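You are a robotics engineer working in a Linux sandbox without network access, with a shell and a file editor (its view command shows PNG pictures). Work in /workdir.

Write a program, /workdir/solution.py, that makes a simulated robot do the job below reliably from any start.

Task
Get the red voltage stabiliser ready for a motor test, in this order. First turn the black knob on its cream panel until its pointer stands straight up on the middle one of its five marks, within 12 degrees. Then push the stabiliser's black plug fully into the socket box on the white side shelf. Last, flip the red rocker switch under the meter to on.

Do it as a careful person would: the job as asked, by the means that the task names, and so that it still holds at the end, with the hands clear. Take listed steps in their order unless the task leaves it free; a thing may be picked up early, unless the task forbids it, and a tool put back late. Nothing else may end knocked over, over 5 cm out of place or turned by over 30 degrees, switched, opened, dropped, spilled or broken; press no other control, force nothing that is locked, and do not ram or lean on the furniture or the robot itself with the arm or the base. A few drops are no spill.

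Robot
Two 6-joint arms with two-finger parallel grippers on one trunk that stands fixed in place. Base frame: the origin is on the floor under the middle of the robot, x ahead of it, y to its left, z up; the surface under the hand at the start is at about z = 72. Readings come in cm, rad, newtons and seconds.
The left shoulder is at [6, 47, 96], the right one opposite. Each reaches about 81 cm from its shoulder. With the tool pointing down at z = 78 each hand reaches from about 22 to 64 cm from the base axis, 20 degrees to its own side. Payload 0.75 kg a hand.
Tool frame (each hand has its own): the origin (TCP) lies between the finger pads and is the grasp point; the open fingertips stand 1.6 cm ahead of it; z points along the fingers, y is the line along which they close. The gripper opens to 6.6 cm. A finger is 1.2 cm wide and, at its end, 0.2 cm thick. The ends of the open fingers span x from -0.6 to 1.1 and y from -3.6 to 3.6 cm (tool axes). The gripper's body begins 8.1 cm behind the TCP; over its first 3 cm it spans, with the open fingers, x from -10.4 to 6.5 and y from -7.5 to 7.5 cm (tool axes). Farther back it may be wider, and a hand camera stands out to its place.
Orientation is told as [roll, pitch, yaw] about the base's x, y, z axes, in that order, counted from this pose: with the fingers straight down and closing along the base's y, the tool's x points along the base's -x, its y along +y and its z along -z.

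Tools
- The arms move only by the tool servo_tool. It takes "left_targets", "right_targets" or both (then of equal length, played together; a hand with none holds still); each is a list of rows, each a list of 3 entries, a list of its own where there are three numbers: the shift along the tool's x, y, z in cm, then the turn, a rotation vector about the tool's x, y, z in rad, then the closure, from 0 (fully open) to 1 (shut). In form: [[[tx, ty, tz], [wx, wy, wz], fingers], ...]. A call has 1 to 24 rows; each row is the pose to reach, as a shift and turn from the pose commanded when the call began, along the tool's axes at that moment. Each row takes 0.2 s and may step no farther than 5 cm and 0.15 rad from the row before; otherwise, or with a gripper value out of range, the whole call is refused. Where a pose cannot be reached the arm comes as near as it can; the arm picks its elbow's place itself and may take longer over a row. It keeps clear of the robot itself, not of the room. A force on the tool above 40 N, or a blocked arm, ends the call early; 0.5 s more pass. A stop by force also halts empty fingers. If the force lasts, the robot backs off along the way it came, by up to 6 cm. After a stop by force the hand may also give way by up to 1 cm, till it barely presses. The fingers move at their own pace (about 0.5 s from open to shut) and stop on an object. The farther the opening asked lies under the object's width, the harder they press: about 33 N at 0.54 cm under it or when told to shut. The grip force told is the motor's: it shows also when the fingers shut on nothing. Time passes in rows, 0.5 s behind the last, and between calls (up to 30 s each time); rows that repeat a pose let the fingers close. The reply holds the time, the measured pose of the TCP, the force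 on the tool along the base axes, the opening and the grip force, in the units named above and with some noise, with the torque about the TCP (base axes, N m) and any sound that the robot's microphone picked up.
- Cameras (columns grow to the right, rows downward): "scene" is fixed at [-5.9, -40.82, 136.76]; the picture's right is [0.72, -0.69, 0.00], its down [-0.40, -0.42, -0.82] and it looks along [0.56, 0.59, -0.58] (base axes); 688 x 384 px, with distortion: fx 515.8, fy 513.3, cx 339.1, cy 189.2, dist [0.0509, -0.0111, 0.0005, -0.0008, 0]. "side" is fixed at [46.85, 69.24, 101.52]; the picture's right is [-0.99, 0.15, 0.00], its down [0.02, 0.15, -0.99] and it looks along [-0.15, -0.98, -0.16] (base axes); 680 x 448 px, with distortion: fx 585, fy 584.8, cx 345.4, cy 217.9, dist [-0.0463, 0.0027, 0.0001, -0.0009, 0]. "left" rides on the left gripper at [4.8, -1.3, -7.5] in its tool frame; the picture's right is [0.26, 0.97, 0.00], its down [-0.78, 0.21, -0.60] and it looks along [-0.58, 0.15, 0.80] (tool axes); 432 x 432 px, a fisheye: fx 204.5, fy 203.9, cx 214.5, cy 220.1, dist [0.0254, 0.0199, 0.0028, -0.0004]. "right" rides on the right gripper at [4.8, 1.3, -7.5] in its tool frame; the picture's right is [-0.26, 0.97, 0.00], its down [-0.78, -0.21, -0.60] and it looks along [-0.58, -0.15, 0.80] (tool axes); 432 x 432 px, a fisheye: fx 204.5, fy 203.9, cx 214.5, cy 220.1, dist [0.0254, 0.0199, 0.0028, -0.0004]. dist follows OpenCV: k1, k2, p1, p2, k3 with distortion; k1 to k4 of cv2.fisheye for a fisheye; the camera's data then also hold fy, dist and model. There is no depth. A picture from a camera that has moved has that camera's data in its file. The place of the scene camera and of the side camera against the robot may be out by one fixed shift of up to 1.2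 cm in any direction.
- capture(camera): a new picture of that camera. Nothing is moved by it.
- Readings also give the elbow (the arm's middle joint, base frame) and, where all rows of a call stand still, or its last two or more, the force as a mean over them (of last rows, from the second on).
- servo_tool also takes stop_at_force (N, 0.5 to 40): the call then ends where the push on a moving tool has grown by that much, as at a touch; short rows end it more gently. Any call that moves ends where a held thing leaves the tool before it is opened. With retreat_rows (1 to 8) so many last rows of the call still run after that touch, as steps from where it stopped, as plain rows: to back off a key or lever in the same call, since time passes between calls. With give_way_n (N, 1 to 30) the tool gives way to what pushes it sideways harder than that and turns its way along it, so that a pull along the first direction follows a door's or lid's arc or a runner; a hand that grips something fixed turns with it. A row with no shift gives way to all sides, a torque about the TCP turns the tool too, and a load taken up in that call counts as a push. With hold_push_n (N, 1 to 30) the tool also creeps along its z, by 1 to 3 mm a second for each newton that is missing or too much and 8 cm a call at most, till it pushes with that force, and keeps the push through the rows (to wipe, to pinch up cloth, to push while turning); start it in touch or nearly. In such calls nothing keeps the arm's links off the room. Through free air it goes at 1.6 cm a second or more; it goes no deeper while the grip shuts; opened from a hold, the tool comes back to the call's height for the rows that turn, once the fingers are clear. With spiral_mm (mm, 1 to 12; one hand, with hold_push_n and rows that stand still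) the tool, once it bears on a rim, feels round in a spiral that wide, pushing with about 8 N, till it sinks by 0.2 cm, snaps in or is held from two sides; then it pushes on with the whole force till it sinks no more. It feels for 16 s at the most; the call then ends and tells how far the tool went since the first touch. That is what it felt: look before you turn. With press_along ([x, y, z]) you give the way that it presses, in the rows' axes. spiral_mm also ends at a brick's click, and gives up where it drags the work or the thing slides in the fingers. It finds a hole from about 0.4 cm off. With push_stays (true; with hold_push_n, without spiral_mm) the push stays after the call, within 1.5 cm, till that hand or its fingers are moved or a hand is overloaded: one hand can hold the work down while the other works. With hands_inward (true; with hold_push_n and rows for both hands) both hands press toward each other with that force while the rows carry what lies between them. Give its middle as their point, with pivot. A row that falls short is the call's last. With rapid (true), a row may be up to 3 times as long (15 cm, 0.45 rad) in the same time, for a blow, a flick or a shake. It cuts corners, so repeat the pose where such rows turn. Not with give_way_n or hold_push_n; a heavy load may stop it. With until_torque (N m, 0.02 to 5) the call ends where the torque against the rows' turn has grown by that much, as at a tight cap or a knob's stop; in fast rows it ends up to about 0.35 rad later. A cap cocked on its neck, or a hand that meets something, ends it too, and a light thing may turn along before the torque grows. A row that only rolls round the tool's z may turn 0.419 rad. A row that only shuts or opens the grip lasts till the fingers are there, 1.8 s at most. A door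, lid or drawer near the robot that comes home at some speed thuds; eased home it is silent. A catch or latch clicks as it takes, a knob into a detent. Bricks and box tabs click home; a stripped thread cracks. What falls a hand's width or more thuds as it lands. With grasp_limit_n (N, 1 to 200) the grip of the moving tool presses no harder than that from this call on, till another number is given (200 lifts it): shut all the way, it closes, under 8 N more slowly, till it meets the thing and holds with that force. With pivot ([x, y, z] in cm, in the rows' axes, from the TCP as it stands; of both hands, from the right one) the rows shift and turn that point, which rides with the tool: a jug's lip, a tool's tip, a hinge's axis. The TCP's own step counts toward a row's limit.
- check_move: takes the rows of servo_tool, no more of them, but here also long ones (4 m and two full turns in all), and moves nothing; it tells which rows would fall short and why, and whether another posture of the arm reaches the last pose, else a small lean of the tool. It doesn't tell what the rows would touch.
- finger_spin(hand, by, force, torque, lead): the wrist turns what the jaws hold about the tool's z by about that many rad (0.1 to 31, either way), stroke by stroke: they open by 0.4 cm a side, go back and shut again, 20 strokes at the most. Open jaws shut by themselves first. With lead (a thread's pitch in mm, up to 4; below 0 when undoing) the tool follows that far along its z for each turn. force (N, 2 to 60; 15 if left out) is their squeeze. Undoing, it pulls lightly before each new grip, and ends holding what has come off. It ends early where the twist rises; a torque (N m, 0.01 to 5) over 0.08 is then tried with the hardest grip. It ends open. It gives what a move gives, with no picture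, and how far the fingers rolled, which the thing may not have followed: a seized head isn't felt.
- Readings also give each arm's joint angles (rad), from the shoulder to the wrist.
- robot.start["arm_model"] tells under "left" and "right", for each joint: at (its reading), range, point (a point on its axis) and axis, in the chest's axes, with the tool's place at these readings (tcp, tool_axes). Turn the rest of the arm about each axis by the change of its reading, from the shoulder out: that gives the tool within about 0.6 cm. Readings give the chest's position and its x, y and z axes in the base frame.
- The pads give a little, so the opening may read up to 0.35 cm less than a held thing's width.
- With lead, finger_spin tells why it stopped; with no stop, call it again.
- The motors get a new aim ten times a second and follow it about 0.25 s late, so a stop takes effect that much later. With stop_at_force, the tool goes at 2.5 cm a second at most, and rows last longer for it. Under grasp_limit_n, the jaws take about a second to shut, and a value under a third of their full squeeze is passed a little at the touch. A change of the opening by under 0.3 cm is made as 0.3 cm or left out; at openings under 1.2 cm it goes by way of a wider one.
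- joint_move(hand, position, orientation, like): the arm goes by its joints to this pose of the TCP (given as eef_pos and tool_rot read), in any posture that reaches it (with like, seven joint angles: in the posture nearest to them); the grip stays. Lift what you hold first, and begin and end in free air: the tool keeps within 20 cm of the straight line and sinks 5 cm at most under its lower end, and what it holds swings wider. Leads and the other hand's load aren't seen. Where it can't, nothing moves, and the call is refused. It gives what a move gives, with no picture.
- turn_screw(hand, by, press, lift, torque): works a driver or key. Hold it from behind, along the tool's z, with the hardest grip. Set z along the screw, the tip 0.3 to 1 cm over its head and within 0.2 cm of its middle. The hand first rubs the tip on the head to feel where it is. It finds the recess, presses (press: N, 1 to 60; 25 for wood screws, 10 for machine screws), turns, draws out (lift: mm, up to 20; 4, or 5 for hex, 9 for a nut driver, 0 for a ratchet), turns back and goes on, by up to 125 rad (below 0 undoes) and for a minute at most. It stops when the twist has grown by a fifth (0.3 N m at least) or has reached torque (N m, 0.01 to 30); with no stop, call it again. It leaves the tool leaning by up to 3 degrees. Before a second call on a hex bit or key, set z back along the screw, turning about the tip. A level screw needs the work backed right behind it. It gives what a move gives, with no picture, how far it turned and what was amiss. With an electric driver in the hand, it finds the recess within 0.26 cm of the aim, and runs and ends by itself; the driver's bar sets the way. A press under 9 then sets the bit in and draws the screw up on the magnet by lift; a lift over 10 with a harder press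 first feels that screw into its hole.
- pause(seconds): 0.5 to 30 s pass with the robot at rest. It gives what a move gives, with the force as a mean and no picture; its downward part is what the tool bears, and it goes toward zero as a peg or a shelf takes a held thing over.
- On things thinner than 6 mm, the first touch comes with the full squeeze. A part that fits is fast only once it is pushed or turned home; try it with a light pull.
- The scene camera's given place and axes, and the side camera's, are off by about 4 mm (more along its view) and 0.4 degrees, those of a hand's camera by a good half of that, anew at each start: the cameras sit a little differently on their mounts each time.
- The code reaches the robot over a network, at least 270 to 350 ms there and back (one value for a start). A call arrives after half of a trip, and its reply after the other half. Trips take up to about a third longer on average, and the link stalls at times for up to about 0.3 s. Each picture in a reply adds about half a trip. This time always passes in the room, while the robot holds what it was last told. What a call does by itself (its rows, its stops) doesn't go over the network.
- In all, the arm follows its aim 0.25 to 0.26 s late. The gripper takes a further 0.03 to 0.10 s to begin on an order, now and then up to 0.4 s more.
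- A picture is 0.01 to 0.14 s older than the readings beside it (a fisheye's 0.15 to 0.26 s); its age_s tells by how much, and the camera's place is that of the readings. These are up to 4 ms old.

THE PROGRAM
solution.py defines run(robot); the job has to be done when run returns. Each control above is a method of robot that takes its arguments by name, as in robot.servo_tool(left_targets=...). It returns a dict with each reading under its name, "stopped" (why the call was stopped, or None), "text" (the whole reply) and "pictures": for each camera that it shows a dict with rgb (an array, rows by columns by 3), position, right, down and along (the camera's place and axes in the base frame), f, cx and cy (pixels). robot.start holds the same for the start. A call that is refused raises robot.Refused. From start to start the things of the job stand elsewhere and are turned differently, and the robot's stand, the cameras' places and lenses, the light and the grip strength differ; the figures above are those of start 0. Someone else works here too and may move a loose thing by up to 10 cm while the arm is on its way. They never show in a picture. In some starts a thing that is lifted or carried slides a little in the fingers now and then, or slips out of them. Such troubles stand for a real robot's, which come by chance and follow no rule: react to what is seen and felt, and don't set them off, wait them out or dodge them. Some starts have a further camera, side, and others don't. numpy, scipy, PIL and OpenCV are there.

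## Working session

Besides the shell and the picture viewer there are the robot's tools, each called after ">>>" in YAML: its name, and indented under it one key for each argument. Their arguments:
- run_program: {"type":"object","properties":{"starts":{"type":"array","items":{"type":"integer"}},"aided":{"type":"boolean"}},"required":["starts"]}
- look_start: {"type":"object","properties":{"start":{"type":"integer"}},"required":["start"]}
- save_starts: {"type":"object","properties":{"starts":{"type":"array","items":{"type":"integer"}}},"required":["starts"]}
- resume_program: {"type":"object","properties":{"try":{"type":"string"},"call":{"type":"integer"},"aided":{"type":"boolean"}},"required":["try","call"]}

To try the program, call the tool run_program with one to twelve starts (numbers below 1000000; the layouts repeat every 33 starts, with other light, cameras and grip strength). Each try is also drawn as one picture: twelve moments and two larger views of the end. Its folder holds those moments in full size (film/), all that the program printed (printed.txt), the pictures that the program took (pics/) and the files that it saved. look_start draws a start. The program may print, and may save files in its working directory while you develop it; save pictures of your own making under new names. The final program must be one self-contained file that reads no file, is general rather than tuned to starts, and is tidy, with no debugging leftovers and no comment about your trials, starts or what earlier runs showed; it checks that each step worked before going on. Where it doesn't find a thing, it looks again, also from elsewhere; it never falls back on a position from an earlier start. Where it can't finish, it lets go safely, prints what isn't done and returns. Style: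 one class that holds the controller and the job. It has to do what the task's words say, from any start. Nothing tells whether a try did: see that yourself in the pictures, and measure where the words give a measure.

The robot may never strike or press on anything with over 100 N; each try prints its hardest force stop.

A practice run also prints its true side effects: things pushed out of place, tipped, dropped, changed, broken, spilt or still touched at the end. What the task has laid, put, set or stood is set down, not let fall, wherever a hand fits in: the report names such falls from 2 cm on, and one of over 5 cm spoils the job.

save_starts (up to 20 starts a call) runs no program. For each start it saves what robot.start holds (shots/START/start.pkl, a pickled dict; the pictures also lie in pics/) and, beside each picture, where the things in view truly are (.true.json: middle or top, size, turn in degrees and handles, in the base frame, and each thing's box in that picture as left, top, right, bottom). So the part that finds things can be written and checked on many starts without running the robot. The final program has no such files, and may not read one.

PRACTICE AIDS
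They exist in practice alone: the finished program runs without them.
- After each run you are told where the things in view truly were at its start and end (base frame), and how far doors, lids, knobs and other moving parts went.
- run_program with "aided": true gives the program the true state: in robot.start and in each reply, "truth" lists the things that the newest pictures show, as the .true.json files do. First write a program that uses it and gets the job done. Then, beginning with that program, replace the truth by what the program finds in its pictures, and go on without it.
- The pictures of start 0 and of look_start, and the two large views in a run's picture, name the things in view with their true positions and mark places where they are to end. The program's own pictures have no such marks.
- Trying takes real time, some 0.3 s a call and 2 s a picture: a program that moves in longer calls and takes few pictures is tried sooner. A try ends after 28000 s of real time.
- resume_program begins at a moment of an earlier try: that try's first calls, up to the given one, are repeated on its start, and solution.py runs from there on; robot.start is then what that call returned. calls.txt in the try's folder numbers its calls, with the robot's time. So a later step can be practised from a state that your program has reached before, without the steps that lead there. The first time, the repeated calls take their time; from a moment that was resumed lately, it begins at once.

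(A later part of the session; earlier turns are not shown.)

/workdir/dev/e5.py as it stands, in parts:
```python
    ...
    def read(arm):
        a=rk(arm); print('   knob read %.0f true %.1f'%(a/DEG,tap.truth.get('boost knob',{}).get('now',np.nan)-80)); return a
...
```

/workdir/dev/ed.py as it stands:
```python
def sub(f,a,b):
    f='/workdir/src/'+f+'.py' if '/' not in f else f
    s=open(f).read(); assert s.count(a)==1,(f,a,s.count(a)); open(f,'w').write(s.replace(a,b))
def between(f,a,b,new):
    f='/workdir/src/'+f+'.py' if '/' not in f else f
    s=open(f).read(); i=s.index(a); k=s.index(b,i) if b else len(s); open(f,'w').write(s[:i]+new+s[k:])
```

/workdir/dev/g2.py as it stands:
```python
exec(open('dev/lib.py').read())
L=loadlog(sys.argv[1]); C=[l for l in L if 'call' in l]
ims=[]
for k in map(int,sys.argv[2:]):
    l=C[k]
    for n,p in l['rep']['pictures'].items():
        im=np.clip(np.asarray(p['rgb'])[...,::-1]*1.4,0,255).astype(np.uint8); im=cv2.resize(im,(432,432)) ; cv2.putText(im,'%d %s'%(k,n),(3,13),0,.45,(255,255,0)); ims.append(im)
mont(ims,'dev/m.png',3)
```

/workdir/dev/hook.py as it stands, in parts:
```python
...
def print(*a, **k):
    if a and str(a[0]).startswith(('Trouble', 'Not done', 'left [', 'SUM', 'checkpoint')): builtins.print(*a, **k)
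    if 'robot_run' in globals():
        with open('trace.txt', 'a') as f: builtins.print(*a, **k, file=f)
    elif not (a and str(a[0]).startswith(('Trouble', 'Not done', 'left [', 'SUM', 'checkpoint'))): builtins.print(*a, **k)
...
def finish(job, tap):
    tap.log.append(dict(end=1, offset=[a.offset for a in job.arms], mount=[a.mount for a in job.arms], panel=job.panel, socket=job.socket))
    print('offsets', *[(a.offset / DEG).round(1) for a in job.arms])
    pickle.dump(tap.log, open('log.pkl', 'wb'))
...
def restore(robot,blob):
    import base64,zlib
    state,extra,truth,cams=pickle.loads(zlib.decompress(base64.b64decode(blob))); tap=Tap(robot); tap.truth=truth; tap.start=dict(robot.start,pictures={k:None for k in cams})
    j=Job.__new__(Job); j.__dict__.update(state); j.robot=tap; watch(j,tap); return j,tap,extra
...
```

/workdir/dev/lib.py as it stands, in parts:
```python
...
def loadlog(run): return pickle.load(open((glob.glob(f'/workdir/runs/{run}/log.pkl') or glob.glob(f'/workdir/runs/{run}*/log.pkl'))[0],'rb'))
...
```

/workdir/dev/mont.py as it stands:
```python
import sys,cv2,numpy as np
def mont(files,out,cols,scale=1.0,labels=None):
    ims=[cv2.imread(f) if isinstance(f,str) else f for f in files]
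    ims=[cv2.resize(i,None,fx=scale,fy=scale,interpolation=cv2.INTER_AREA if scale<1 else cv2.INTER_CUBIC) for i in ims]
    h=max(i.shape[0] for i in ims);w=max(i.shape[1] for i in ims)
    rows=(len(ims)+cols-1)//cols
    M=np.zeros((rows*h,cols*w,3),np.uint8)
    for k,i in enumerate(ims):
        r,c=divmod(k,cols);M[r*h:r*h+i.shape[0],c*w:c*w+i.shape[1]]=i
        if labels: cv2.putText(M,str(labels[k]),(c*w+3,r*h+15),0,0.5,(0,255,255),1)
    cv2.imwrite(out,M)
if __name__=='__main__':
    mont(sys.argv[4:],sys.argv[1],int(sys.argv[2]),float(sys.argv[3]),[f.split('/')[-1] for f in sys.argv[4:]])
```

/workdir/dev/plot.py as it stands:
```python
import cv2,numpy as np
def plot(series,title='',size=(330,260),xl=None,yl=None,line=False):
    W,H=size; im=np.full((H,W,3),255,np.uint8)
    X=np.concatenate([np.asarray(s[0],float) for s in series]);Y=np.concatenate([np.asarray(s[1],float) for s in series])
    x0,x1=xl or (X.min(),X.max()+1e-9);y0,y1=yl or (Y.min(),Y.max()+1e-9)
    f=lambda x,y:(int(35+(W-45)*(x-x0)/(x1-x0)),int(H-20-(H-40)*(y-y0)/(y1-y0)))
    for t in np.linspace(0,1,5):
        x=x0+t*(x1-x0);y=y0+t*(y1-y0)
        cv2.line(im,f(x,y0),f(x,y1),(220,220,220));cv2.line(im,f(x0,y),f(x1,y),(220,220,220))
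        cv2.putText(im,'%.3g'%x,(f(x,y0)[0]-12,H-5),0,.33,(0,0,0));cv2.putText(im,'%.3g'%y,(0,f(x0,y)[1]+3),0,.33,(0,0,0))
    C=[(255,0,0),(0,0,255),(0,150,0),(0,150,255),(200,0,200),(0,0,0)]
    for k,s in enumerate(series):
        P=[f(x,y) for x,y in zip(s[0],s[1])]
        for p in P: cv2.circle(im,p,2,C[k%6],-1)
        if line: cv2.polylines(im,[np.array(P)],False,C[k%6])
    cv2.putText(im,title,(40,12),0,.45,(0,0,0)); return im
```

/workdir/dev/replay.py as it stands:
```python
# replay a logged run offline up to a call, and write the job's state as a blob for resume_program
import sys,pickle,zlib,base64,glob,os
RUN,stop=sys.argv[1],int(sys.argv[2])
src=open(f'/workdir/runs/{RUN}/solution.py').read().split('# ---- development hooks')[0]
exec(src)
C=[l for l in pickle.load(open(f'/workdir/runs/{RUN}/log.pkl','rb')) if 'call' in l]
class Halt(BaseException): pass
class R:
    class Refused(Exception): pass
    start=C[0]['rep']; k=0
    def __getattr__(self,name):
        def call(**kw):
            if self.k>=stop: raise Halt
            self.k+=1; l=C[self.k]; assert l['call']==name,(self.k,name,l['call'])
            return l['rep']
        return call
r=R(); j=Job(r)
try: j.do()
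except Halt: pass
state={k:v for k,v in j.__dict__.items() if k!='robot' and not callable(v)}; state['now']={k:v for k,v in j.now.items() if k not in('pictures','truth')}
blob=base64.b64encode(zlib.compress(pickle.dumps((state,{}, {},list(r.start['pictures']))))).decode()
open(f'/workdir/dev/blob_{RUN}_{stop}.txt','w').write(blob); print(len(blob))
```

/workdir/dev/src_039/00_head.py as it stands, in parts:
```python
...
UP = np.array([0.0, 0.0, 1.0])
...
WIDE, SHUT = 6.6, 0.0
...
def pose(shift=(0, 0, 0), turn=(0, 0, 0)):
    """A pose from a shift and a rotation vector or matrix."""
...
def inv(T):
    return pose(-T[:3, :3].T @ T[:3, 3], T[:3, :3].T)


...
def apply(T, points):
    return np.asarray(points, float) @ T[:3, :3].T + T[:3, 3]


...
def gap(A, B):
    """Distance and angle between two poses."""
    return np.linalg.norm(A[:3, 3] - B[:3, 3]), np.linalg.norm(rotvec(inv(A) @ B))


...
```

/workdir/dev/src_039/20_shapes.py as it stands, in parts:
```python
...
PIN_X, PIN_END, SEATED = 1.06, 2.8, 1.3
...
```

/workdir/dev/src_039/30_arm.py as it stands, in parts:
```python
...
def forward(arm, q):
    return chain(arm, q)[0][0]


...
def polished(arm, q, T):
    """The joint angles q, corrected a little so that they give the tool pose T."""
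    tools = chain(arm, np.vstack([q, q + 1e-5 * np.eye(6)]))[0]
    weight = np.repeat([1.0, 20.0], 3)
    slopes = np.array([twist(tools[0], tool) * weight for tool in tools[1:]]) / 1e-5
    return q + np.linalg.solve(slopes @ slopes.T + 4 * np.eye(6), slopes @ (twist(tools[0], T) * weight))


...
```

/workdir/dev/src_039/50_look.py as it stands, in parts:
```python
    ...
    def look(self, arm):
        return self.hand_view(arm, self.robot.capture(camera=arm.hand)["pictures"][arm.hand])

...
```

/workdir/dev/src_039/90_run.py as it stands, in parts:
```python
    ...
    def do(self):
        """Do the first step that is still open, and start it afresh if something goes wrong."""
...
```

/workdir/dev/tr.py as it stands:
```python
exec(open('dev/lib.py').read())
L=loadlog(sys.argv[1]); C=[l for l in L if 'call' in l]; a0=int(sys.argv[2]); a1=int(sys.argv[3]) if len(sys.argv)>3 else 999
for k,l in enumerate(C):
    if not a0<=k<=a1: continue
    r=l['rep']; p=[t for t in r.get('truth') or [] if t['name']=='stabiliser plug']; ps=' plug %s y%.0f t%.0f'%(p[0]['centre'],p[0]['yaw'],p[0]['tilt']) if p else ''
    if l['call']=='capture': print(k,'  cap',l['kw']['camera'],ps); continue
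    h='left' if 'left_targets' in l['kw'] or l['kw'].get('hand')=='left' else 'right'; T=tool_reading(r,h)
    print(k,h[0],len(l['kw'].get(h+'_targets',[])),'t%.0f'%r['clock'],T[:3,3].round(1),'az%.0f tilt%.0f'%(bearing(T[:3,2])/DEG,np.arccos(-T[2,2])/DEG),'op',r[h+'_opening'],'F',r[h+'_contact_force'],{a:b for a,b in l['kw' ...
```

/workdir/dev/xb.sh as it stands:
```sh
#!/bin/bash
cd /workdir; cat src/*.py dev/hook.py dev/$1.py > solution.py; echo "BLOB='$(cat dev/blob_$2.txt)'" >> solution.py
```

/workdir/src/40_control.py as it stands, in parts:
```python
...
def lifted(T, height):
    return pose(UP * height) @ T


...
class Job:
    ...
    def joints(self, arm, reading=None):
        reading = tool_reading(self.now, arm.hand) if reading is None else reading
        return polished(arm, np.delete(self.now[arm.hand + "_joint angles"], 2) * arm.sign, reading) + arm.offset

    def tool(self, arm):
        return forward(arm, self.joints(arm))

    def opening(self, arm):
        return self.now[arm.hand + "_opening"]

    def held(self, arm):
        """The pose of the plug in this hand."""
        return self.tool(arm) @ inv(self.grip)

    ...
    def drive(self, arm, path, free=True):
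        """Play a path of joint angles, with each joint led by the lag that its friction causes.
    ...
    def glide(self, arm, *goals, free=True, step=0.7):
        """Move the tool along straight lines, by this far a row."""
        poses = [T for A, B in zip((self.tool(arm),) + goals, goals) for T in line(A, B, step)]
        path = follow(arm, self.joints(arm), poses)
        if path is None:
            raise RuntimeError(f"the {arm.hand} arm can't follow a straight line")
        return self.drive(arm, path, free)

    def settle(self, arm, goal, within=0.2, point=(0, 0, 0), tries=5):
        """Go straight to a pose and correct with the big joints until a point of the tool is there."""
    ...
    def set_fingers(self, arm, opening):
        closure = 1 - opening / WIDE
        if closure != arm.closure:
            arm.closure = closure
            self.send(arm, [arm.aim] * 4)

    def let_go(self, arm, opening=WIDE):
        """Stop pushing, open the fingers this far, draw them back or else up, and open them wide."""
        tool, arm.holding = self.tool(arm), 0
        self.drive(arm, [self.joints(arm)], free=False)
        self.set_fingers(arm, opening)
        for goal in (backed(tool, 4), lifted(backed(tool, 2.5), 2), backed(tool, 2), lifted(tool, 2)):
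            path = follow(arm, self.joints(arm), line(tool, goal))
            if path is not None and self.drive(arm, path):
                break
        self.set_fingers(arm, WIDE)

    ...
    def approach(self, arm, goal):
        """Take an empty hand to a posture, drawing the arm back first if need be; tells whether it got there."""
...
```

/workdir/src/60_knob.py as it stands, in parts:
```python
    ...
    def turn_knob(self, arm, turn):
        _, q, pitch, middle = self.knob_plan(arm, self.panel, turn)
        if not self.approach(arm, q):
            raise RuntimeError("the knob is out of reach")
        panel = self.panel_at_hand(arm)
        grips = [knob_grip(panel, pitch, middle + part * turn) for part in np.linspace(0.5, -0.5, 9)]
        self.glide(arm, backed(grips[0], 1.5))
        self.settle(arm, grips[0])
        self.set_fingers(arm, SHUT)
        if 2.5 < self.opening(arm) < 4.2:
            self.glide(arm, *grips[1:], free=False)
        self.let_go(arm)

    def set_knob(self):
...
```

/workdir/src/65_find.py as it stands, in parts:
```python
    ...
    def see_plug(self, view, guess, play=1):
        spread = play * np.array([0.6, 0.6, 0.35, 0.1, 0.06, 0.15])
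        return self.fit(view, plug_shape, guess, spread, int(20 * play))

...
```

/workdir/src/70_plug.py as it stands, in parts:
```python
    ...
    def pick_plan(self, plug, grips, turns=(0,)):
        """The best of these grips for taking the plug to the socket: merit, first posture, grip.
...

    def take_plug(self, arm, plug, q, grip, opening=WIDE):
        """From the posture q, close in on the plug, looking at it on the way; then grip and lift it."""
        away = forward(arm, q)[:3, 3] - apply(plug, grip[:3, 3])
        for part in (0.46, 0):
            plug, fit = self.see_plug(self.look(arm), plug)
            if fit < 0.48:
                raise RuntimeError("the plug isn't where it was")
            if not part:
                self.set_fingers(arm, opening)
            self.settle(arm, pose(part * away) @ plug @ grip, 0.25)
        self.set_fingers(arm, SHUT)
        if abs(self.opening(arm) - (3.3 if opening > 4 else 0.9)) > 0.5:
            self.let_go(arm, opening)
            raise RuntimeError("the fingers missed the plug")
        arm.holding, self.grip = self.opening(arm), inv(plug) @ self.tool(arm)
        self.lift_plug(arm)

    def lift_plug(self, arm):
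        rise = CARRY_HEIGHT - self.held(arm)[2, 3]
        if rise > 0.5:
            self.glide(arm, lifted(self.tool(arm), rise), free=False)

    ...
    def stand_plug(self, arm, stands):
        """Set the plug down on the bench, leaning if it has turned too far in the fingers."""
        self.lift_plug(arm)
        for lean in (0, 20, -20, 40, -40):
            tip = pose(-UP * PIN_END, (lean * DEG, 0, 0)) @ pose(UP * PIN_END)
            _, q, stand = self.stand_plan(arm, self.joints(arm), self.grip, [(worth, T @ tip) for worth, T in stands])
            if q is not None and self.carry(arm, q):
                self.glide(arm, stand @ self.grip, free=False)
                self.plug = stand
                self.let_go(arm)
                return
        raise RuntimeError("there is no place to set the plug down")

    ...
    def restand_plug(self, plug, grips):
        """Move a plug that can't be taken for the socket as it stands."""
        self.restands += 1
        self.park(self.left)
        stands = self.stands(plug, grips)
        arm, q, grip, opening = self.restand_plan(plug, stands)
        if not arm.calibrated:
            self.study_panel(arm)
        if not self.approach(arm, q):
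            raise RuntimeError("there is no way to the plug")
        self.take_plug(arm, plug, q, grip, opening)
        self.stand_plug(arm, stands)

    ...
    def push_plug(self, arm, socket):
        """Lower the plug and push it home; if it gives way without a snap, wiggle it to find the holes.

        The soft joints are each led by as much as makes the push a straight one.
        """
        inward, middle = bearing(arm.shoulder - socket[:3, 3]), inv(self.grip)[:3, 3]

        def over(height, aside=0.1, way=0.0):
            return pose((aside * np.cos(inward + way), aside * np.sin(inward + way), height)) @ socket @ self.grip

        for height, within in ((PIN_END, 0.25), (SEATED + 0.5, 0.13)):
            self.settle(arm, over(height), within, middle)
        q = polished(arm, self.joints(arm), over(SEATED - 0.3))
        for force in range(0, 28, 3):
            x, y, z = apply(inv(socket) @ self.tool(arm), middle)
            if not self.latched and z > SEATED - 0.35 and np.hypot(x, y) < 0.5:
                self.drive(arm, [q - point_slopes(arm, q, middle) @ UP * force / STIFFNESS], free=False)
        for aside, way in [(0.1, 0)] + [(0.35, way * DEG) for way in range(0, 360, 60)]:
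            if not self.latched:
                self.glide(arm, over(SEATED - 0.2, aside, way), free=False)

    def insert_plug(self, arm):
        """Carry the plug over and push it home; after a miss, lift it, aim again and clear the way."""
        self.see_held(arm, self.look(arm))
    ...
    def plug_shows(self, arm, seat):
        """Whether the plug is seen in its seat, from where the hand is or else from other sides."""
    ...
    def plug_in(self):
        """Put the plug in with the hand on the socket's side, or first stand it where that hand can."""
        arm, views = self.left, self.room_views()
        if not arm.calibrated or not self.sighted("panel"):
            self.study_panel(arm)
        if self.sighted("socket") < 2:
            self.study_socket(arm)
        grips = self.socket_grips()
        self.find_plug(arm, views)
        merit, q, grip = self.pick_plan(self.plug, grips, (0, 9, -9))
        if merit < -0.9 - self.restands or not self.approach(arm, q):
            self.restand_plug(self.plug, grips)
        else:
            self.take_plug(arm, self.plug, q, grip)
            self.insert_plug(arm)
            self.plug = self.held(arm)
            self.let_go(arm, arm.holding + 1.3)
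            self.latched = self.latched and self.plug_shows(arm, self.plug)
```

View /workdir/dev/m.png

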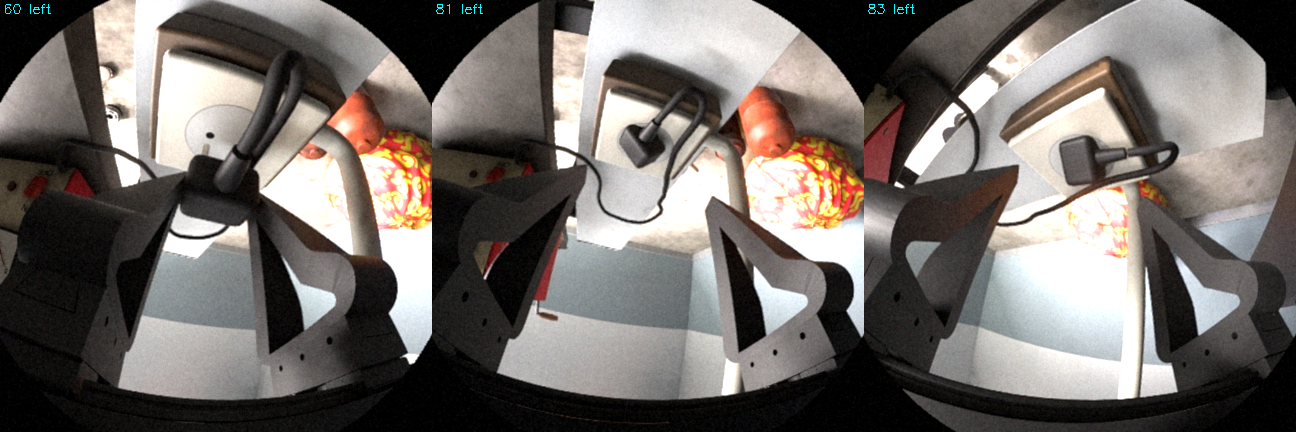

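```bash
cd /workdir && rm -rf dev/src_043 && cp -r src dev/src_043 && python - <<'E'
exec(open('dev/ed.py').read())
sub('40_control','''        """Stop pushing, open the fingers this far, draw them back or else up, and open them wide."""
        tool, arm.holding = self.tool(arm), 0
        self.drive(arm, [self.joints(arm)], free=False)
        self.set_fingers(arm, opening)
''','''        """Open the fingers this far, draw them back or else up, and open them wide."""
        tool, arm.holding = self.tool(arm), 0
        self.set_fingers(arm, opening)
''')
sub('40_control','''    def let_go(self, arm, opening=WIDE):''','''    def ease(self, arm, sink=0.0):
        """Stop straining against what the hand holds; with `sink`, still rest lightly on it."""
        self.drive(arm, [polished(arm, self.joints(arm), lifted(self.tool(arm), -sink))], free=False)

    def let_go(self, arm, opening=WIDE):''')
sub('60_knob','''            self.glide(arm, *grips[1:], free=False)
''','''            self.glide(arm, *grips[1:], free=False)
        self.ease(arm)
''')
sub('70_plug','''                self.glide(arm, over(SEATED - 0.2, aside, way), free=False)
''','''                self.glide(arm, over(SEATED - 0.2, aside, way), free=False)
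        if self.latched:
            self.ease(arm, 0.15)
''')
sub('70_plug','''                self.plug = stand
                self.let_go(arm)
''','''                self.plug = stand
                self.ease(arm)
                self.let_go(arm)
''')
between('70_plug','    def take_plug(','    def lift_plug','''    def close_in(self, arm, plug, q, grip, opening=WIDE):
        """From the posture q, bring the fingers round the plug, looking at it on the way; gives its pose."""
        away = forward(arm, q)[:3, 3] - apply(plug, grip[:3, 3])
        for part in (0.46, 0):
            plug, fit = self.see_plug(self.look(arm), plug)
            if fit < 0.48:
                raise RuntimeError("the plug isn't where it was")
            if not part:
                self.set_fingers(arm, opening)
            self.settle(arm, pose(part * away) @ plug @ grip, 0.25)
        return plug

    def take_plug(self, arm, plug, opening=WIDE):
        """Shut the fingers on the plug's body, or on its sleeve if they were opened less, and lift it."""
        self.set_fingers(arm, SHUT)
        if abs(self.opening(arm) - (3.3 if opening > 4 else 0.9)) > 0.5:
            self.let_go(arm, opening)
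            raise RuntimeError("the fingers missed the plug")
        arm.holding, self.grip = self.opening(arm), inv(plug) @ self.tool(arm)
        self.lift_plug(arm)

''')
sub('70_plug','''        self.take_plug(arm, plug, q, grip, opening)
''','''        self.take_plug(arm, self.close_in(arm, plug, q, grip, opening), opening)
''')
between('70_plug','        merit, q, grip = self.pick_plan(self.plug, grips, (0, 9, -9))',None,'''        seat = min((self.socket @ pose(UP * SEATED, UP * turn) for turn in (0, np.pi)),
                   key=lambda T: gap(T, self.plug)[1])
        loose = gap(seat, self.plug)[0] < 1.5  # it hangs in the holes, and the shutting fingers will right it
        merit, q, grip = self.pick_plan(seat if loose else self.plug, grips, (0, 9, -9))
        if merit < -0.9 - self.restands or not self.approach(arm, q):
            self.restand_plug(self.plug, grips)
            return
        if loose:
            self.settle(arm, seat @ grip)
        self.take_plug(arm, seat if loose else self.close_in(arm, self.plug, q, grip))
        self.insert_plug(arm)
        self.plug = self.held(arm)
        self.let_go(arm, arm.holding + 1.3)
        self.latched = self.latched and self.plug_shows(arm, self.plug)
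''')
E
grep -n "let_go" src/*.py; cat dev/x1.py dev/x2.py; python dev/replay.py 043_start479 77; grep -n "" runs/043_start479/calls.txt | sed -n 70,85p
```

```text
src/40_control.py:170:    def let_go(self, arm, opening=WIDE):
src/60_knob.py:25:        self.let_go(arm)
src/70_plug.py:64:            self.let_go(arm, opening)
src/70_plug.py:116:                self.let_go(arm)
src/70_plug.py:259:        self.let_go(arm, arm.holding + 1.3)
src/80_switch.py:31:        self.let_go(arm, SHUT)
src/90_run.py:16:                self.let_go(arm)
src/90_run.py:42:                self.attempt(self.let_go, arm)
def run(robot):
    j,tap,_=restore(robot,BLOB); arm=j.left; j.troubles=0; j.plug=pose(j.plug_place)
    s0=j.sweep_face
    def sweep(a,s): s0(a,s); j.look(a); j.glide(a,lifted(s,PIN_END+.2)@j.grip); j.look(a)
    j.sweep_face=sweep
    try:
        j.insert_plug(arm); j.plug=j.held(arm); j.let_go(arm,arm.holding+1.3); print('SUM',j.latched,j.plug_shows(arm,j.plug))
    finally: finish(j,tap)
def run(robot):
    j,tap,_=restore(robot,BLOB); arm=j.left; j.troubles=0; j.plug=pose(j.plug_place)
    j.see_held(arm,j.look(arm)); _,q,turn=j.socket_plan(j.grip,0); socket=j.socket@pose(turn=UP*turn)
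    X=j.socket[:3,0]; tail=-socket[:3,1]; tail=tail*np.sign(tail@(socket[:3,3]-arm.shoulder))
    def P(x,y,h,yaw=0): return pose(x*X+y*tail+(PIN_END+h)*UP)@socket@pose(turn=UP*yaw*DEG)@j.grip
    V={'plain':[(0,0,7),(-6,0,7),(-6,0,.9),(0,0,.6)],
       'low':[(0,0,1.5),(-7,0,1.5),(-7,0,.5),(0,0,.5)],
       'far':[(0,0,7),(-6,3,7),(-6,3,.9),(-2,2,.6),(0,0,.6)],
       'near':[(0,0,7),(-6,-4,7),(-6,-4,.9),(0,0,.6)],
       'yaw':[(0,0,7),(-6,0,7,30),(-6,0,.9,30),(-1,0,.6,30),(0,0,.6)],
       'high':[(0,0,14),(-8,0,14),(-8,0,.9),(0,0,.6)]}
    try:
        for name,v in V.items():
            poses=[P(*p) for p in v]
            if j.plan(arm,[j.tool(arm)]+poses,1,0)[1] is None: print('SUM',name,'no plan'); continue
            j.glide(arm,*poses[:-1],step=1.5); j.look(arm); j.glide(arm,poses[-1]); j.look(arm)
            print('SUM',name,len([l for l in tap.log if 'call' in l])-1)
            j.glide(arm,P(2.4,0,.6),P(0,0,.6)); j.look(arm)
    finally: finish(j,tap)
6008
70:70 171.3 s servo_tool
71:71 172.8 s servo_tool
72:72 174.6 s servo_tool
73:73 177.3 s servo_tool
74:74 179.1 s servo_tool
75:75 180.6 s servo_tool
76:76 182.2 s joint_move
77:77 185.4 s servo_tool
78:78 185.8 s capture
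79:79 186.2 s capture
80:80 195.4 s servo_tool
81:81 195.7 s capture
82:82 222.8 s servo_tool
83:83 223.1 s capture
84:84 231.3 s servo_tool
85:85 245.6 s capture
```

```bash
cd /workdir && cat > dev/x4.py <<'E'
def run(robot):
    j,tap,_=restore(robot,BLOB); j.troubles=0; j.fit_mount=lambda arm: None
    try: j.do()
    finally:
        finish(j,tap); t=open('trace.txt').read()
        print('SUM',{k:t.count('> '+k) for k in 'turn_knob find_plug confirm_plug restand_plug take_plug push_plug press_rocker'.split()})
E
dev/xb.sh x4 043_start479_77 && python -c "import solution"
```

```text
(no output)
```

>>> resume_program:
  try: "043_start479"
  call: 77

```text
start 479: the program ran to its end; ended at 561 s after 93 calls; force stops 0; side effects: stabiliser cord is still touched; picture: runs/044_start479/film.png
truly, at the start (base frame, cm): boost knob middle [40.1, 12.3, 79.6], turned to 0.0 degrees (shut 0.0, open 160.0); stabiliser plug middle [28.6, 25.6, 74.0], turned 75.0 degrees; socket middle [31.0, 40.0, 72.5], turned 90.0 degrees; stabiliser switch middle [39.5, 23.9, 75.6], turned to -12.0 degrees (shut -12.0, open 12.0); wiping rag middle [43.4, -57.7, 72.3], its own corners [[49.5, -64.1, 72.3], [48.4, -51.2, 72.3], [37.6, -51.5, 72.4], [38.7, -64.4, 72.3]], 100% lying open; shallow liner tin middle [43.5, -44.0, 73.1], turned 90.0 degrees; fan rotor middle [52.6, -50.5, 74.3], turned -180.0 degrees; rewound round stator middle [57.0, -57.0, 73.8], turned 90.0 degrees; steel varnish cup middle [43.5, -73.0, 75.1], turned 90.0 degrees; fibre slot wedge middle [42.7, -36.5, 72.1], turned 96.0 degrees; fibre slot wedge middle [40.8, -36.1, 72.1], turned 104.0 degrees; fibre slot wedge middle [44.6, -36.1, 72.1], turned 88.0 degrees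; fibre slot wedge middle [46.5, -36.5, 72.1], turned 80.0 degrees; motor shell middle [58.0, -71.0, 73.4], turned 90.0 degrees; ball bearing middle [43.5, -31.5, 72.5], turned 90.0 degrees; open varnish tin middle [43.5, -84.0, 76.3], turned 90.0 degrees
truly, at the end (base frame, cm): boost knob middle [40.1, 12.2, 79.6], turned to 80.0 degrees (shut 0.0, open 160.0); stabiliser plug middle [15.4, 36.4, 71.5], turned 162.0 degrees; socket middle [31.0, 40.0, 72.5], turned 90.0 degrees; stabiliser switch middle [39.5, 23.8, 75.6], turned to -12.0 degrees (shut -12.0, open 12.0); stabiliser cord middle [30.6, 39.2, 72.8]; fibre slot wedge middle [40.8, -36.1, 72.1], turned 104.0 degrees; fibre slot wedge middle [42.7, -36.5, 72.1], turned 96.0 degrees; shallow liner tin middle [43.5, -44.0, 73.1], turned 90.0 degrees; ball bearing middle [43.5, -31.5, 72.5], turned 90.0 degrees; ball bearing middle [42.3, -27.3, 72.5], turned 90.0 degrees; insulation film square middle [40.7, -22.2, 72.0], its own corners [[42.2, -22.8, 72.0], [41.4, -20.7, 72.0], [39.2, -21.6, 72.0], [40.0, -23.7, 72.0]], 100% lying open; insulation film square middle [44.5, -23.0, 72.0], its own corners [[45.0, -24.6, 72.0], [46.1, -22.6, 72.0], [44.0, -21.4, 72.0], [42.9, -23.4, 72.0]], 100% lying open; insulation film square middle [40.7, -18.6, 72.0], its own corners [[42.4, -18.8, 72.0], [40.9, -17.0, 72.0], [39.0, -18.4, 72.0], [40.5, -20.2, 72.0]], 100% lying open; wiping rag middle [43.4, -57.7, 72.3], its own corners [[49.5, -64.1, 72.3], [48.4, -51.2, 72.3], [37.6, -51.5, 72.4], [38.7, -64.4, 72.3]], 100% lying open; insulation film square middle [44.5, -19.4, 72.0], its own corners [[45.4, -20.8, 72.0], [45.9, -18.5, 72.0], [43.6, -18.0, 72.0], [43.1, -20.2, 72.0]], 100% lying open; voltage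 stabiliser middle [55.1, 17.8, 80.6], turned 95.0 degrees
truly, parts that move: boost knob turns from 0 (shut) to 160 (open) degrees: 0 at the start, 0 to 80 on the way, 80 at the end; stabiliser switch turns from -12 (shut) to 12 (open) degrees: -12 at the start, -12 to -12 on the way, -12 at the end; lighter button slides from 0 (shut) to 4 (open) mm: -0 at the start, -0 to -0 on the way, -0 at the end; voltmeter needle turns from 0 (shut) to 90 (open) degrees: -0 at the start, -0 to -0 on the way, -0 at the end
Trouble: the fingers missed the plug
Trouble: the fingers missed the plug
Trouble: the plug has slipped out of the fingers
Not done: the plug isn't in
Not done: the switch isn't on
SUM {'turn_knob': 0, 'find_plug': 3, 'confirm_plug': 11, 'restand_plug': 1, 'take_plug': 3, 'push_plug': 0, 'press_rocker': 0}
```

```bash
cd /workdir && python dev/tr.py 044_start479 0 100 | cut -c1-130; grep -v "fit#" runs/044_start479/trace.txt; python - <<'E'
exec(open('dev/lib.py').read())
C=[l for l in loadlog('044_start479') if 'call' in l]
print([k for k,l in enumerate(C) if l['call']=='capture' and l['kw']['camera']=='left'])
E
```

```text
0 r 0 t185 [ 26.9 -38.1 103.8] az23 tilt15 op 6.59 F [0.1, 0.0, 0.5]   
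1   cap scene 
2   cap side 
3 l 20 t194 [26.8 39.7 82.7] az6 tilt31 op 6.59 F [2.2, -1.7, 3.2]   
4   cap left 
5 l 9 t219 [29.6 37.6 80.2] az43 tilt27 op 6.59 F [-5.8, 6.6, 4.2]   
6   cap left 
7 l 16 t227 [27.4 31.7 81.6] az-37 tilt22 op 6.59 F [2.6, -2.5, 8.7]   
8 l 0 t228 [29.4 32.9 81.5] az-28 tilt30 op 6.59 F [3.7, 1.1, 6.1] {'hand': 'left', 'position': [29.478237662374678, 33.0828110483
9 l 6 t230 [30.9 39.1 80.7] az-4 tilt38 op 6.59 F [3.9, -3.1, 7.6]   
10 l 10 t233 [31.  38.7 75.7] az-4 tilt38 op 6.59 F [-6.6, 1.5, 4.8]   
11 l 3 t234 [31.1 38.8 76. ] az-4 tilt38 op 6.59 F [4.7, -1.3, -16.8]   
12 l 3 t236 [30.8 39.  75.8] az-4 tilt38 op 6.59 F [7.1, -2.3, 6.6]   
13 l 4 t238 [31.5 39.  76.5] az-4 tilt39 op 1.14 F [1.2, 0.3, 16.2]   
14 l 4 t240 [30.8 39.  75.8] az-3 tilt37 op 6.58 F [4.2, 0.8, 6.5]   
15 l 8 t243 [29.  39.3 79.4] az-4 tilt39 op 6.58 F [7.1, -3.3, -16.3]   
16 l 5 t244 [29.3 32.7 81.4] az-26 tilt33 op 6.58 F [-3.4, -0.2, -11.2]   
17 l 0 t246 [28.9 28.7 85.7] az-43 tilt28 op 6.58 F [-1.0, -0.2, -10.2] {'hand': 'left', 'position': [29.334995989158035, 28.22564
18 l 10 t249 [ 23.4  33.2 103.6] az-29 tilt13 op 6.58 F [2.5, 1.1, -8.2]   
19   cap scene 
20   cap side 
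21 l 20 t258 [26.3 39.4 82.8] az5 tilt31 op 6.58 F [1.6, 0.9, 2.6]   
22   cap left 
23 l 9 t282 [29.7 37.3 80.4] az42 tilt27 op 6.58 F [-7.0, 7.6, 2.7]   
24   cap left 
25 l 16 t290 [27.5 31.5 81.6] az-38 tilt22 op 6.58 F [2.1, -2.5, 7.3]   
26 l 0 t291 [29.4 32.8 81.4] az-29 tilt30 op 6.58 F [4.6, -0.3, 4.9] {'hand': 'left', 'position': [29.428859115738938, 32.99916627
27 l 6 t293 [30.8 39.1 80.6] az-4 tilt38 op 6.58 F [4.1, -0.4, 6.5]   
28 l 9 t296 [30.8 38.8 75.8] az-4 tilt38 op 6.58 F [-4.9, 1.9, 10.9]   
29 l 4 t298 [31.8 38.9 76.5] az-4 tilt40 op 1.07 F [-6.4, 7.7, 21.8]   
30 l 4 t300 [31.2 38.8 75.8] az-5 tilt38 op 6.59 F [0.3, 2.7, 6.9]   
31 l 8 t302 [29.2 39.1 79.6] az-4 tilt40 op 6.59 F [7.0, -2.1, -15.0]   
32 l 5 t304 [29.8 32.3 81.5] az-25 tilt34 op 6.59 F [-3.1, -0.4, -11.1]   
33 l 0 t306 [28.9 28.4 85.8] az-44 tilt29 op 6.59 F [-1.7, -0.3, -10.1] {'hand': 'left', 'position': [29.41763129091334, 27.900882
34 l 10 t308 [ 23.6  33.2 103.3] az-28 tilt13 op 6.59 F [-0.1, 0.8, -8.9]   
35   cap scene 
36   cap side 
37 l 20 t317 [26.9 39.4 82.9] az5 tilt31 op 6.59 F [0.8, -3.2, 4.3]   
38   cap left 
39 l 9 t342 [31.  37.3 80.2] az41 tilt27 op 6.59 F [-7.8, 9.2, 3.2]   
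40   cap left 
41 l 4 t347 [29.6 36.6 80. ] az41 tilt37 op 6.59 F [2.0, 0.0, 4.6]   
42   cap left 
43 l 19 t354 [17.6 38.4 89. ] az-34 tilt18 op 6.59 F [7.4, -10.0, 0.1]   
44   cap left 
45 l 17 t370 [29.1 38.3 80.7] az31 tilt27 op 6.59 F [-6.8, 7.1, 5.8]   
46   cap left 
47 l 5 t375 [27.8 33.7 82. ] az17 tilt26 op 6.59 F [0.5, 3.8, -10.7]   
48   cap left 
49 l 12 t382 [30.7 35.2 81.7] az-23 tilt19 op 6.59 F [-0.6, -0.6, -9.2]   
50   cap left 
51 l 24 t410 [32.9 42.  80.2] az81 tilt37 op 6.59 F [3.9, -4.7, 6.1]   
52 l 1 t411 [32.9 42.  80.2] az81 tilt37 op 6.59 F [2.2, -3.6, 4.7]   
53   cap left 
54 l 3 t416 [31.9 41.  82. ] az81 tilt37 op 6.59 F [9.3, -4.6, -9.2]   
55   cap left 
56 l 24 t425 [15.4 32.5 91.9] az-54 tilt26 op 6.59 F [2.2, -7.7, 5.5]   
57 l 5 t426 [15.7 30.1 88. ] az-59 tilt29 op 6.59 F [-1.9, 0.8, 9.4]   
58   cap left 
59 l 12 t441 [27.3 33.4 80.8] az-54 tilt25 op 6.59 F [3.2, -1.0, 1.7]   
60   cap left 
61 l 12 t448 [28.4 24.5 81.7] az-43 tilt18 op 6.59 F [-5.9, 9.5, 1.2]   
62   cap left 
63 l 3 t470 [29.5 26.1 80.7] az-41 tilt21 op 6.59 F [2.1, -4.1, 6.0]   
64 l 0 t471 [33.2 31.2 79.9] az-30 tilt31 op 6.59 F [2.8, -2.2, 7.4] {'hand': 'left', 'position': [33.26664703300094, 31.366532773
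65 l 3 t472 [33.5 33.7 79.2] az-26 tilt34 op 6.59 F [3.9, -3.7, 7.4]   
66   cap left 
67 l 3 t477 [33.8 33.4 81.6] az-27 tilt33 op 6.59 F [-3.1, 0.7, -12.4]   
68 l 0 t479 [33.4 34.3 88.5] az-23 tilt33 op 6.59 F [-0.4, 0.8, -10.8] {'hand': 'left', 'position': [34.010418153146034, 34.043963
69 l 3 t480 [34.6 31.7 90.4] az-29 tilt38 op 6.59 F [-0.6, -0.1, -4.8]   
70 l 0 t482 [38.1 24.7 96.6] az-33 tilt56 op 6.59 F [-7.2, 7.5, 1.0] {'hand': 'left', 'position': [38.41752162354808, 24.378901736
71 l 23 t487 [32.4 21.2 79.5] az10 tilt35 op 6.59 F [-0.1, -5.0, 5.2]   
72   cap left 
73 l 12 t494 [23.7 11.8 87.2] az-58 tilt43 op 6.59 F [4.3, -13.1, -4.5]   
74 l 0 t495 [18.2 14.6 88. ] az-72 tilt36 op 6.59 F [3.7, -11.5, -6.3] {'hand': 'left', 'position': [18.062984470192358, 14.564406
75 l 5 t497 [16.6 18.8 87.6] az-68 tilt28 op 6.59 F [6.2, -11.1, -5.8]   
76   cap left 
77 l 11 t508 [ 23.6  33.2 103.5] az-31 tilt13 op 6.59 F [0.0, -1.2, -9.3]   
78 l 12 t526 [31.9 38.4 80.5] az103 tilt17 op 6.59 F [2.4, -3.2, 6.1]   
79   cap left 
80 l 6 t529 [31.6 38.5 78.2] az107 tilt22 op 6.59 F [-9.8, 6.7, 3.5]   
81   cap left 
82 l 4 t532 [31.6 38.5 78.2] az107 tilt22 op 2.42 F [-7.8, 4.1, 4.5]   
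83 l 6 t534 [31.  39.3 76. ] az112 tilt22 op 2.42 F [-2.0, -2.7, 7.2]   
84 l 4 t536 [31.  39.2 76. ] az112 tilt22 op 0.93 F [-2.2, -4.2, 7.8]   
85 l 8 t539 [30.9 39.2 79.7] az114 tilt22 op 0.93 F [-1.3, 1.4, -10.5]   
86 l 14 t543 [42.1 33.1 82.6] az-10 tilt31 op 0.88 F [6.9, -4.8, -5.0]   
87 l 0 t544 [39.9 30.2 82. ] az-35 tilt33 op 0.9 F [14.5, 2.3, -5.5] {'hand': 'left', 'position': [39.64952442685686, 29.079220561
88 l 9 t547 [28.4 23.7 78.7] az-91 tilt36 op 0.0 F [0.0, 0.6, -1.4]  ['heard: thud'] stopped in row 7 (left hand): the held thing 
89 l 4 t549 [28.3 23.7 78.6] az-91 tilt36 op 6.59 F [-2.4, 0.2, -0.7]   
90 l 8 t551 [28.7 26.2 82.1] az-90 tilt36 op 6.59 F [7.9, -5.3, -8.6]   
91 l 13 t555 [ 41.1  27.6 100.3] az-36 tilt58 op 6.59 F [1.8, 1.8, -2.0]   
92 l 0 t556 [ 42.8  30.8 103.2] az-19 tilt62 op 6.59 F [1.1, 4.0, -4.2] {'hand': 'left', 'position': [42.886644929980235, 30.74172
93 l 17 t560 [ 23.8  33.  103.5] az-30 tilt13 op 6.59 F [2.3, 0.8, -8.9]   
> survey call 0
> plug_in call 0
> find_plug left call 2
> confirm_plug left call 4
> take_plug left call 12
Trouble: the fingers missed the plug
> survey call 18
> plug_in call 18
> find_plug left call 20
> confirm_plug left call 22
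> take_plug left call 28
Trouble: the fingers missed the plug
> survey call 34
> plug_in call 34
> find_plug left call 36
> confirm_plug left call 38
> confirm_plug left call 40
> confirm_plug left call 44
> confirm_plug left call 46
> confirm_plug left call 50
> confirm_plug left call 53
> confirm_plug left call 58
> confirm_plug left call 62
> confirm_plug left call 66
> restand_plug call 76
> take_plug left 2.4 call 83
> stand_plug left call 85
   [call 88 servo_tool stopped: stopped in row 7 (left hand): the held thing left the tool; the commanded pose is now the measured one]
Trouble: the plug has slipped out of the fingers
Not done: the plug isn't in
Not done: the switch isn't on
offsets [ 0.   0.2 -0.4 -2.7 -1.2 -0.2] [-0.  0. -0. -0.  0.  0.]
SUM {'turn_knob': 0, 'find_plug': 3, 'confirm_plug': 11, 'restand_plug': 1, 'take_plug': 3, 'push_plug': 0, 'press_rocker': 0}
[4, 6, 22, 24, 38, 40, 42, 44, 46, 48, 50, 53, 55, 58, 60, 62, 66, 72, 76, 79, 81]
```

```bash
cd /workdir && python dev/g2.py 044_start479 6 24 40 79 81
```

```text
(no output)
```

View /workdir/dev/m.png

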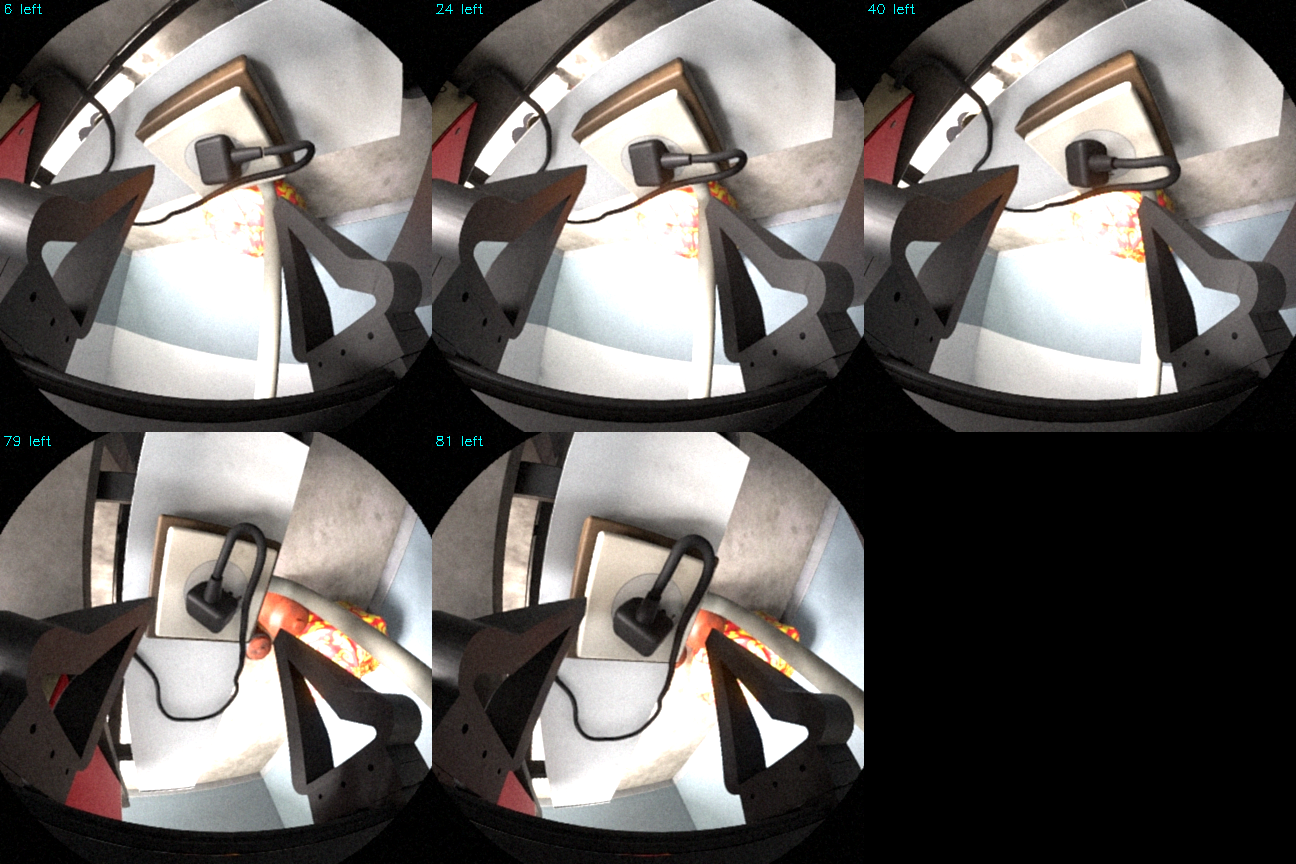

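```bash
cd /workdir && cp dev/src_043/70_plug.py src/ && python - <<'E'
exec(open('dev/ed.py').read())
sub('70_plug','''                self.glide(arm, over(SEATED - 0.2, aside, way), free=False)
''','''                self.glide(arm, over(SEATED - 0.2, aside, way), free=False)
        if self.latched:
            self.ease(arm, 0.15)
''')
sub('70_plug','''                self.plug = stand
                self.let_go(arm)
''','''                self.plug = stand
                self.ease(arm)
                self.let_go(arm)
''')
E
python dev/replay.py 043_start479 70; cat > dev/x5.py <<'E'
def run(robot):
    j,tap,_=restore(robot,BLOB); j.troubles=0; j.fit_mount=lambda arm: None; arm=j.left
    try:
        j.ease(arm,.15); print('SUM',j.latched,j.now['left_contact_force'],j.now['left_eef_pos'])
        j.plug=j.held(arm); j.let_go(arm,arm.holding+1.3); print('SUM',j.latched,j.plug_shows(arm,j.plug))
    finally: finish(j,tap)
E
dev/xb.sh x5 043_start479_70; grep -v "fit#" runs/039_start303/trace.txt | tail; python dev/tr.py 039_start303 66 130 | cut -c1-120
```

```text
6100
> find_plug left call 39
> confirm_plug left call 41
> take_plug left call 43
> push_plug left call 57
> switch_on call 70
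> press_rocker left call 75
> press_rocker left call 89
> press_rocker left call 101
offsets [-0.   0.  -0.5 -2.1 -0.6 -0.6] [-0. -0. -0. -0.  0. -0.]
SUM {'turn_knob': 2, 'find_plug': 1, 'confirm_plug': 1, 'restand_plug': 0, 'take_plug': 1, 'push_plug': 1, 'press_rocker': 3}
66 l 4 t168 [56.8 13.  75.4] az-46 tilt39 op 4.58 F [1.4, -1.3, -1.6]   
67 l 8 t171 [55.1 14.8 78.6] az-46 tilt39 op 4.58 F [14.6, -7.6, -10.3]   
68 l 4 t173 [55.1 14.9 78.6] az-45 tilt39 op 6.6 F [14.0, -8.1, -9.2]   
69   cap left 
70 l 19 t179 [ 27.3  38.9 103.5] az-15 tilt14 op 6.6 F [8.6, -4.6, 2.6]   
71 l 21 t185 [39.1 -3.  92.8] az-39 tilt40 op 6.6 F [-6.0, 12.8, 1.9]   
72   cap left 
73 l 6 t190 [42.1 -6.  85.8] az-40 tilt50 op 6.6 F [-1.8, 0.6, 5.9]   
74   cap left 
75   cap left 
76 l 5 t198 [38.2 -7.6 83.9] az-56 tilt48 op 6.6 F [5.7, -17.9, -9.1]   
77 l 0 t200 [38.6 -8.2 84.8] az-58 tilt57 op 6.6 F [7.9, -8.5, -1.5] {'hand': 'left', 'position': [38.70878639313682, -8
78 l 9 t203 [46.7 -2.2 79.8] az-29 tilt56 op 6.6 F [-9.1, 12.8, 6.6]   
79   cap left 
80 l 4 t208 [46.8 -2.3 79.8] az-30 tilt56 op 0.0 F [-4.1, 6.1, 6.5]   
81 l 7 t210 [48.3 -2.6 77.2] az-30 tilt56 op 0.0 F [-9.7, 11.1, 8.9]   
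82 l 6 t212 [49.5 -3.5 77.2] az-30 tilt56 op 0.0 F [-10.1, 12.1, 8.2]   
83 l 5 t214 [48.4 -2.5 77.3] az-30 tilt55 op 0.0 F [10.3, -14.5, -12.2]   
84 l 9 t217 [49.9 -4.1 76.2] az-29 tilt54 op 0.0 F [-17.1, 18.4, 9.4]  ['heard: click, click'] 
85 l 5 t219 [49.2 -3.1 77.3] az-29 tilt56 op 0.0 F [11.3, -14.4, -13.0]   
86 l 3 t220 [49.2 -3.2 77.3] az-29 tilt56 op 0.0 F [1.1, -2.2, -1.2]   
87 l 8 t223 [46.3 -1.5 79.6] az-29 tilt56 op 0.0 F [10.9, -13.4, -9.8]   
88 l 4 t225 [46.2 -1.5 79.6] az-29 tilt56 op 6.6 F [10.2, -13.2, -10.0]   
89   cap left 
90 l 3 t230 [46.8 -2.3 80. ] az-29 tilt56 op 6.6 F [-9.3, 13.0, 7.3]   
91   cap left 
92 l 4 t234 [46.8 -2.4 79.9] az-29 tilt56 op 0.0 F [-6.6, 11.3, 6.3]   
93 l 7 t237 [48.3 -2.5 77.2] az-29 tilt56 op 0.0 F [-9.2, 12.5, 7.9]   
94 l 6 t239 [49.4 -3.6 77.2] az-29 tilt56 op 0.0 F [-9.6, 12.9, 8.0]   
95 l 5 t241 [48.3 -2.6 77.1] az-29 tilt56 op 0.0 F [11.0, -14.5, -12.4]   
96 l 9 t243 [49.8 -4.2 76.3] az-29 tilt56 op 0.0 F [-14.2, 15.3, 9.3]  ['heard: click, click'] 
97 l 5 t245 [49.  -3.2 77.1] az-29 tilt57 op 0.0 F [11.7, -15.8, -11.9]   
98 l 3 t247 [49.  -3.2 77.1] az-29 tilt56 op 0.0 F [-5.3, 8.7, 0.8]   
99 l 8 t249 [46.1 -1.7 79.4] az-29 tilt56 op 0.0 F [10.8, -12.9, -12.5]   
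100 l 4 t251 [46.  -1.7 79.4] az-28 tilt56 op 6.6 F [4.2, -6.5, -10.1]   
101   cap left 
102 l 3 t256 [46.7 -2.4 80. ] az-29 tilt56 op 6.6 F [-9.5, 13.0, 7.7]   
103   cap left 
104 l 4 t261 [46.8 -2.5 80. ] az-30 tilt56 op 0.0 F [-6.2, 7.5, 5.9]   
105 l 7 t263 [48.3 -2.5 77.3] az-29 tilt56 op 0.0 F [-8.7, 11.0, 8.3]   
106 l 6 t265 [49.5 -3.5 77.2] az-29 tilt56 op 0.0 F [-10.6, 13.4, 8.5]   
107 l 5 t267 [48.3 -2.5 77.2] az-29 tilt56 op 0.0 F [11.4, -14.0, -12.8]   
108 l 9 t270 [49.9 -4.1 76.7] az-29 tilt55 op 0.0 F [-18.8, 18.5, 13.5]  ['heard: click'] 
109 l 4 t271 [49.  -3.2 77.2] az-29 tilt56 op 0.0 F [11.4, -14.3, -12.4]   
110 l 3 t273 [49.  -3.  77.1] az-28 tilt55 op 0.0 F [-3.6, 2.3, -0.9]   
111 l 8 t275 [46.1 -1.5 79.3] az-28 tilt56 op 0.0 F [9.3, -13.6, -10.7]   
112 l 4 t277 [46.  -1.5 79.4] az-28 tilt55 op 6.6 F [7.3, -7.3, -9.7]   
113   cap left 
114 l 6 t282 [46.5 -0.7 88.4] az-43 tilt57 op 6.6 F [8.6, -10.8, -11.9]   
115 l 0 t284 [44.9  3.  95. ] az-54 tilt55 op 6.6 F [10.7, -11.3, -6.8] {'hand': 'left', 'position': [44.91842515623564,
116 l 18 t288 [ 27.2  39.  103.3] az-13 tilt13 op 6.6 F [9.1, -4.5, 3.5]   
```

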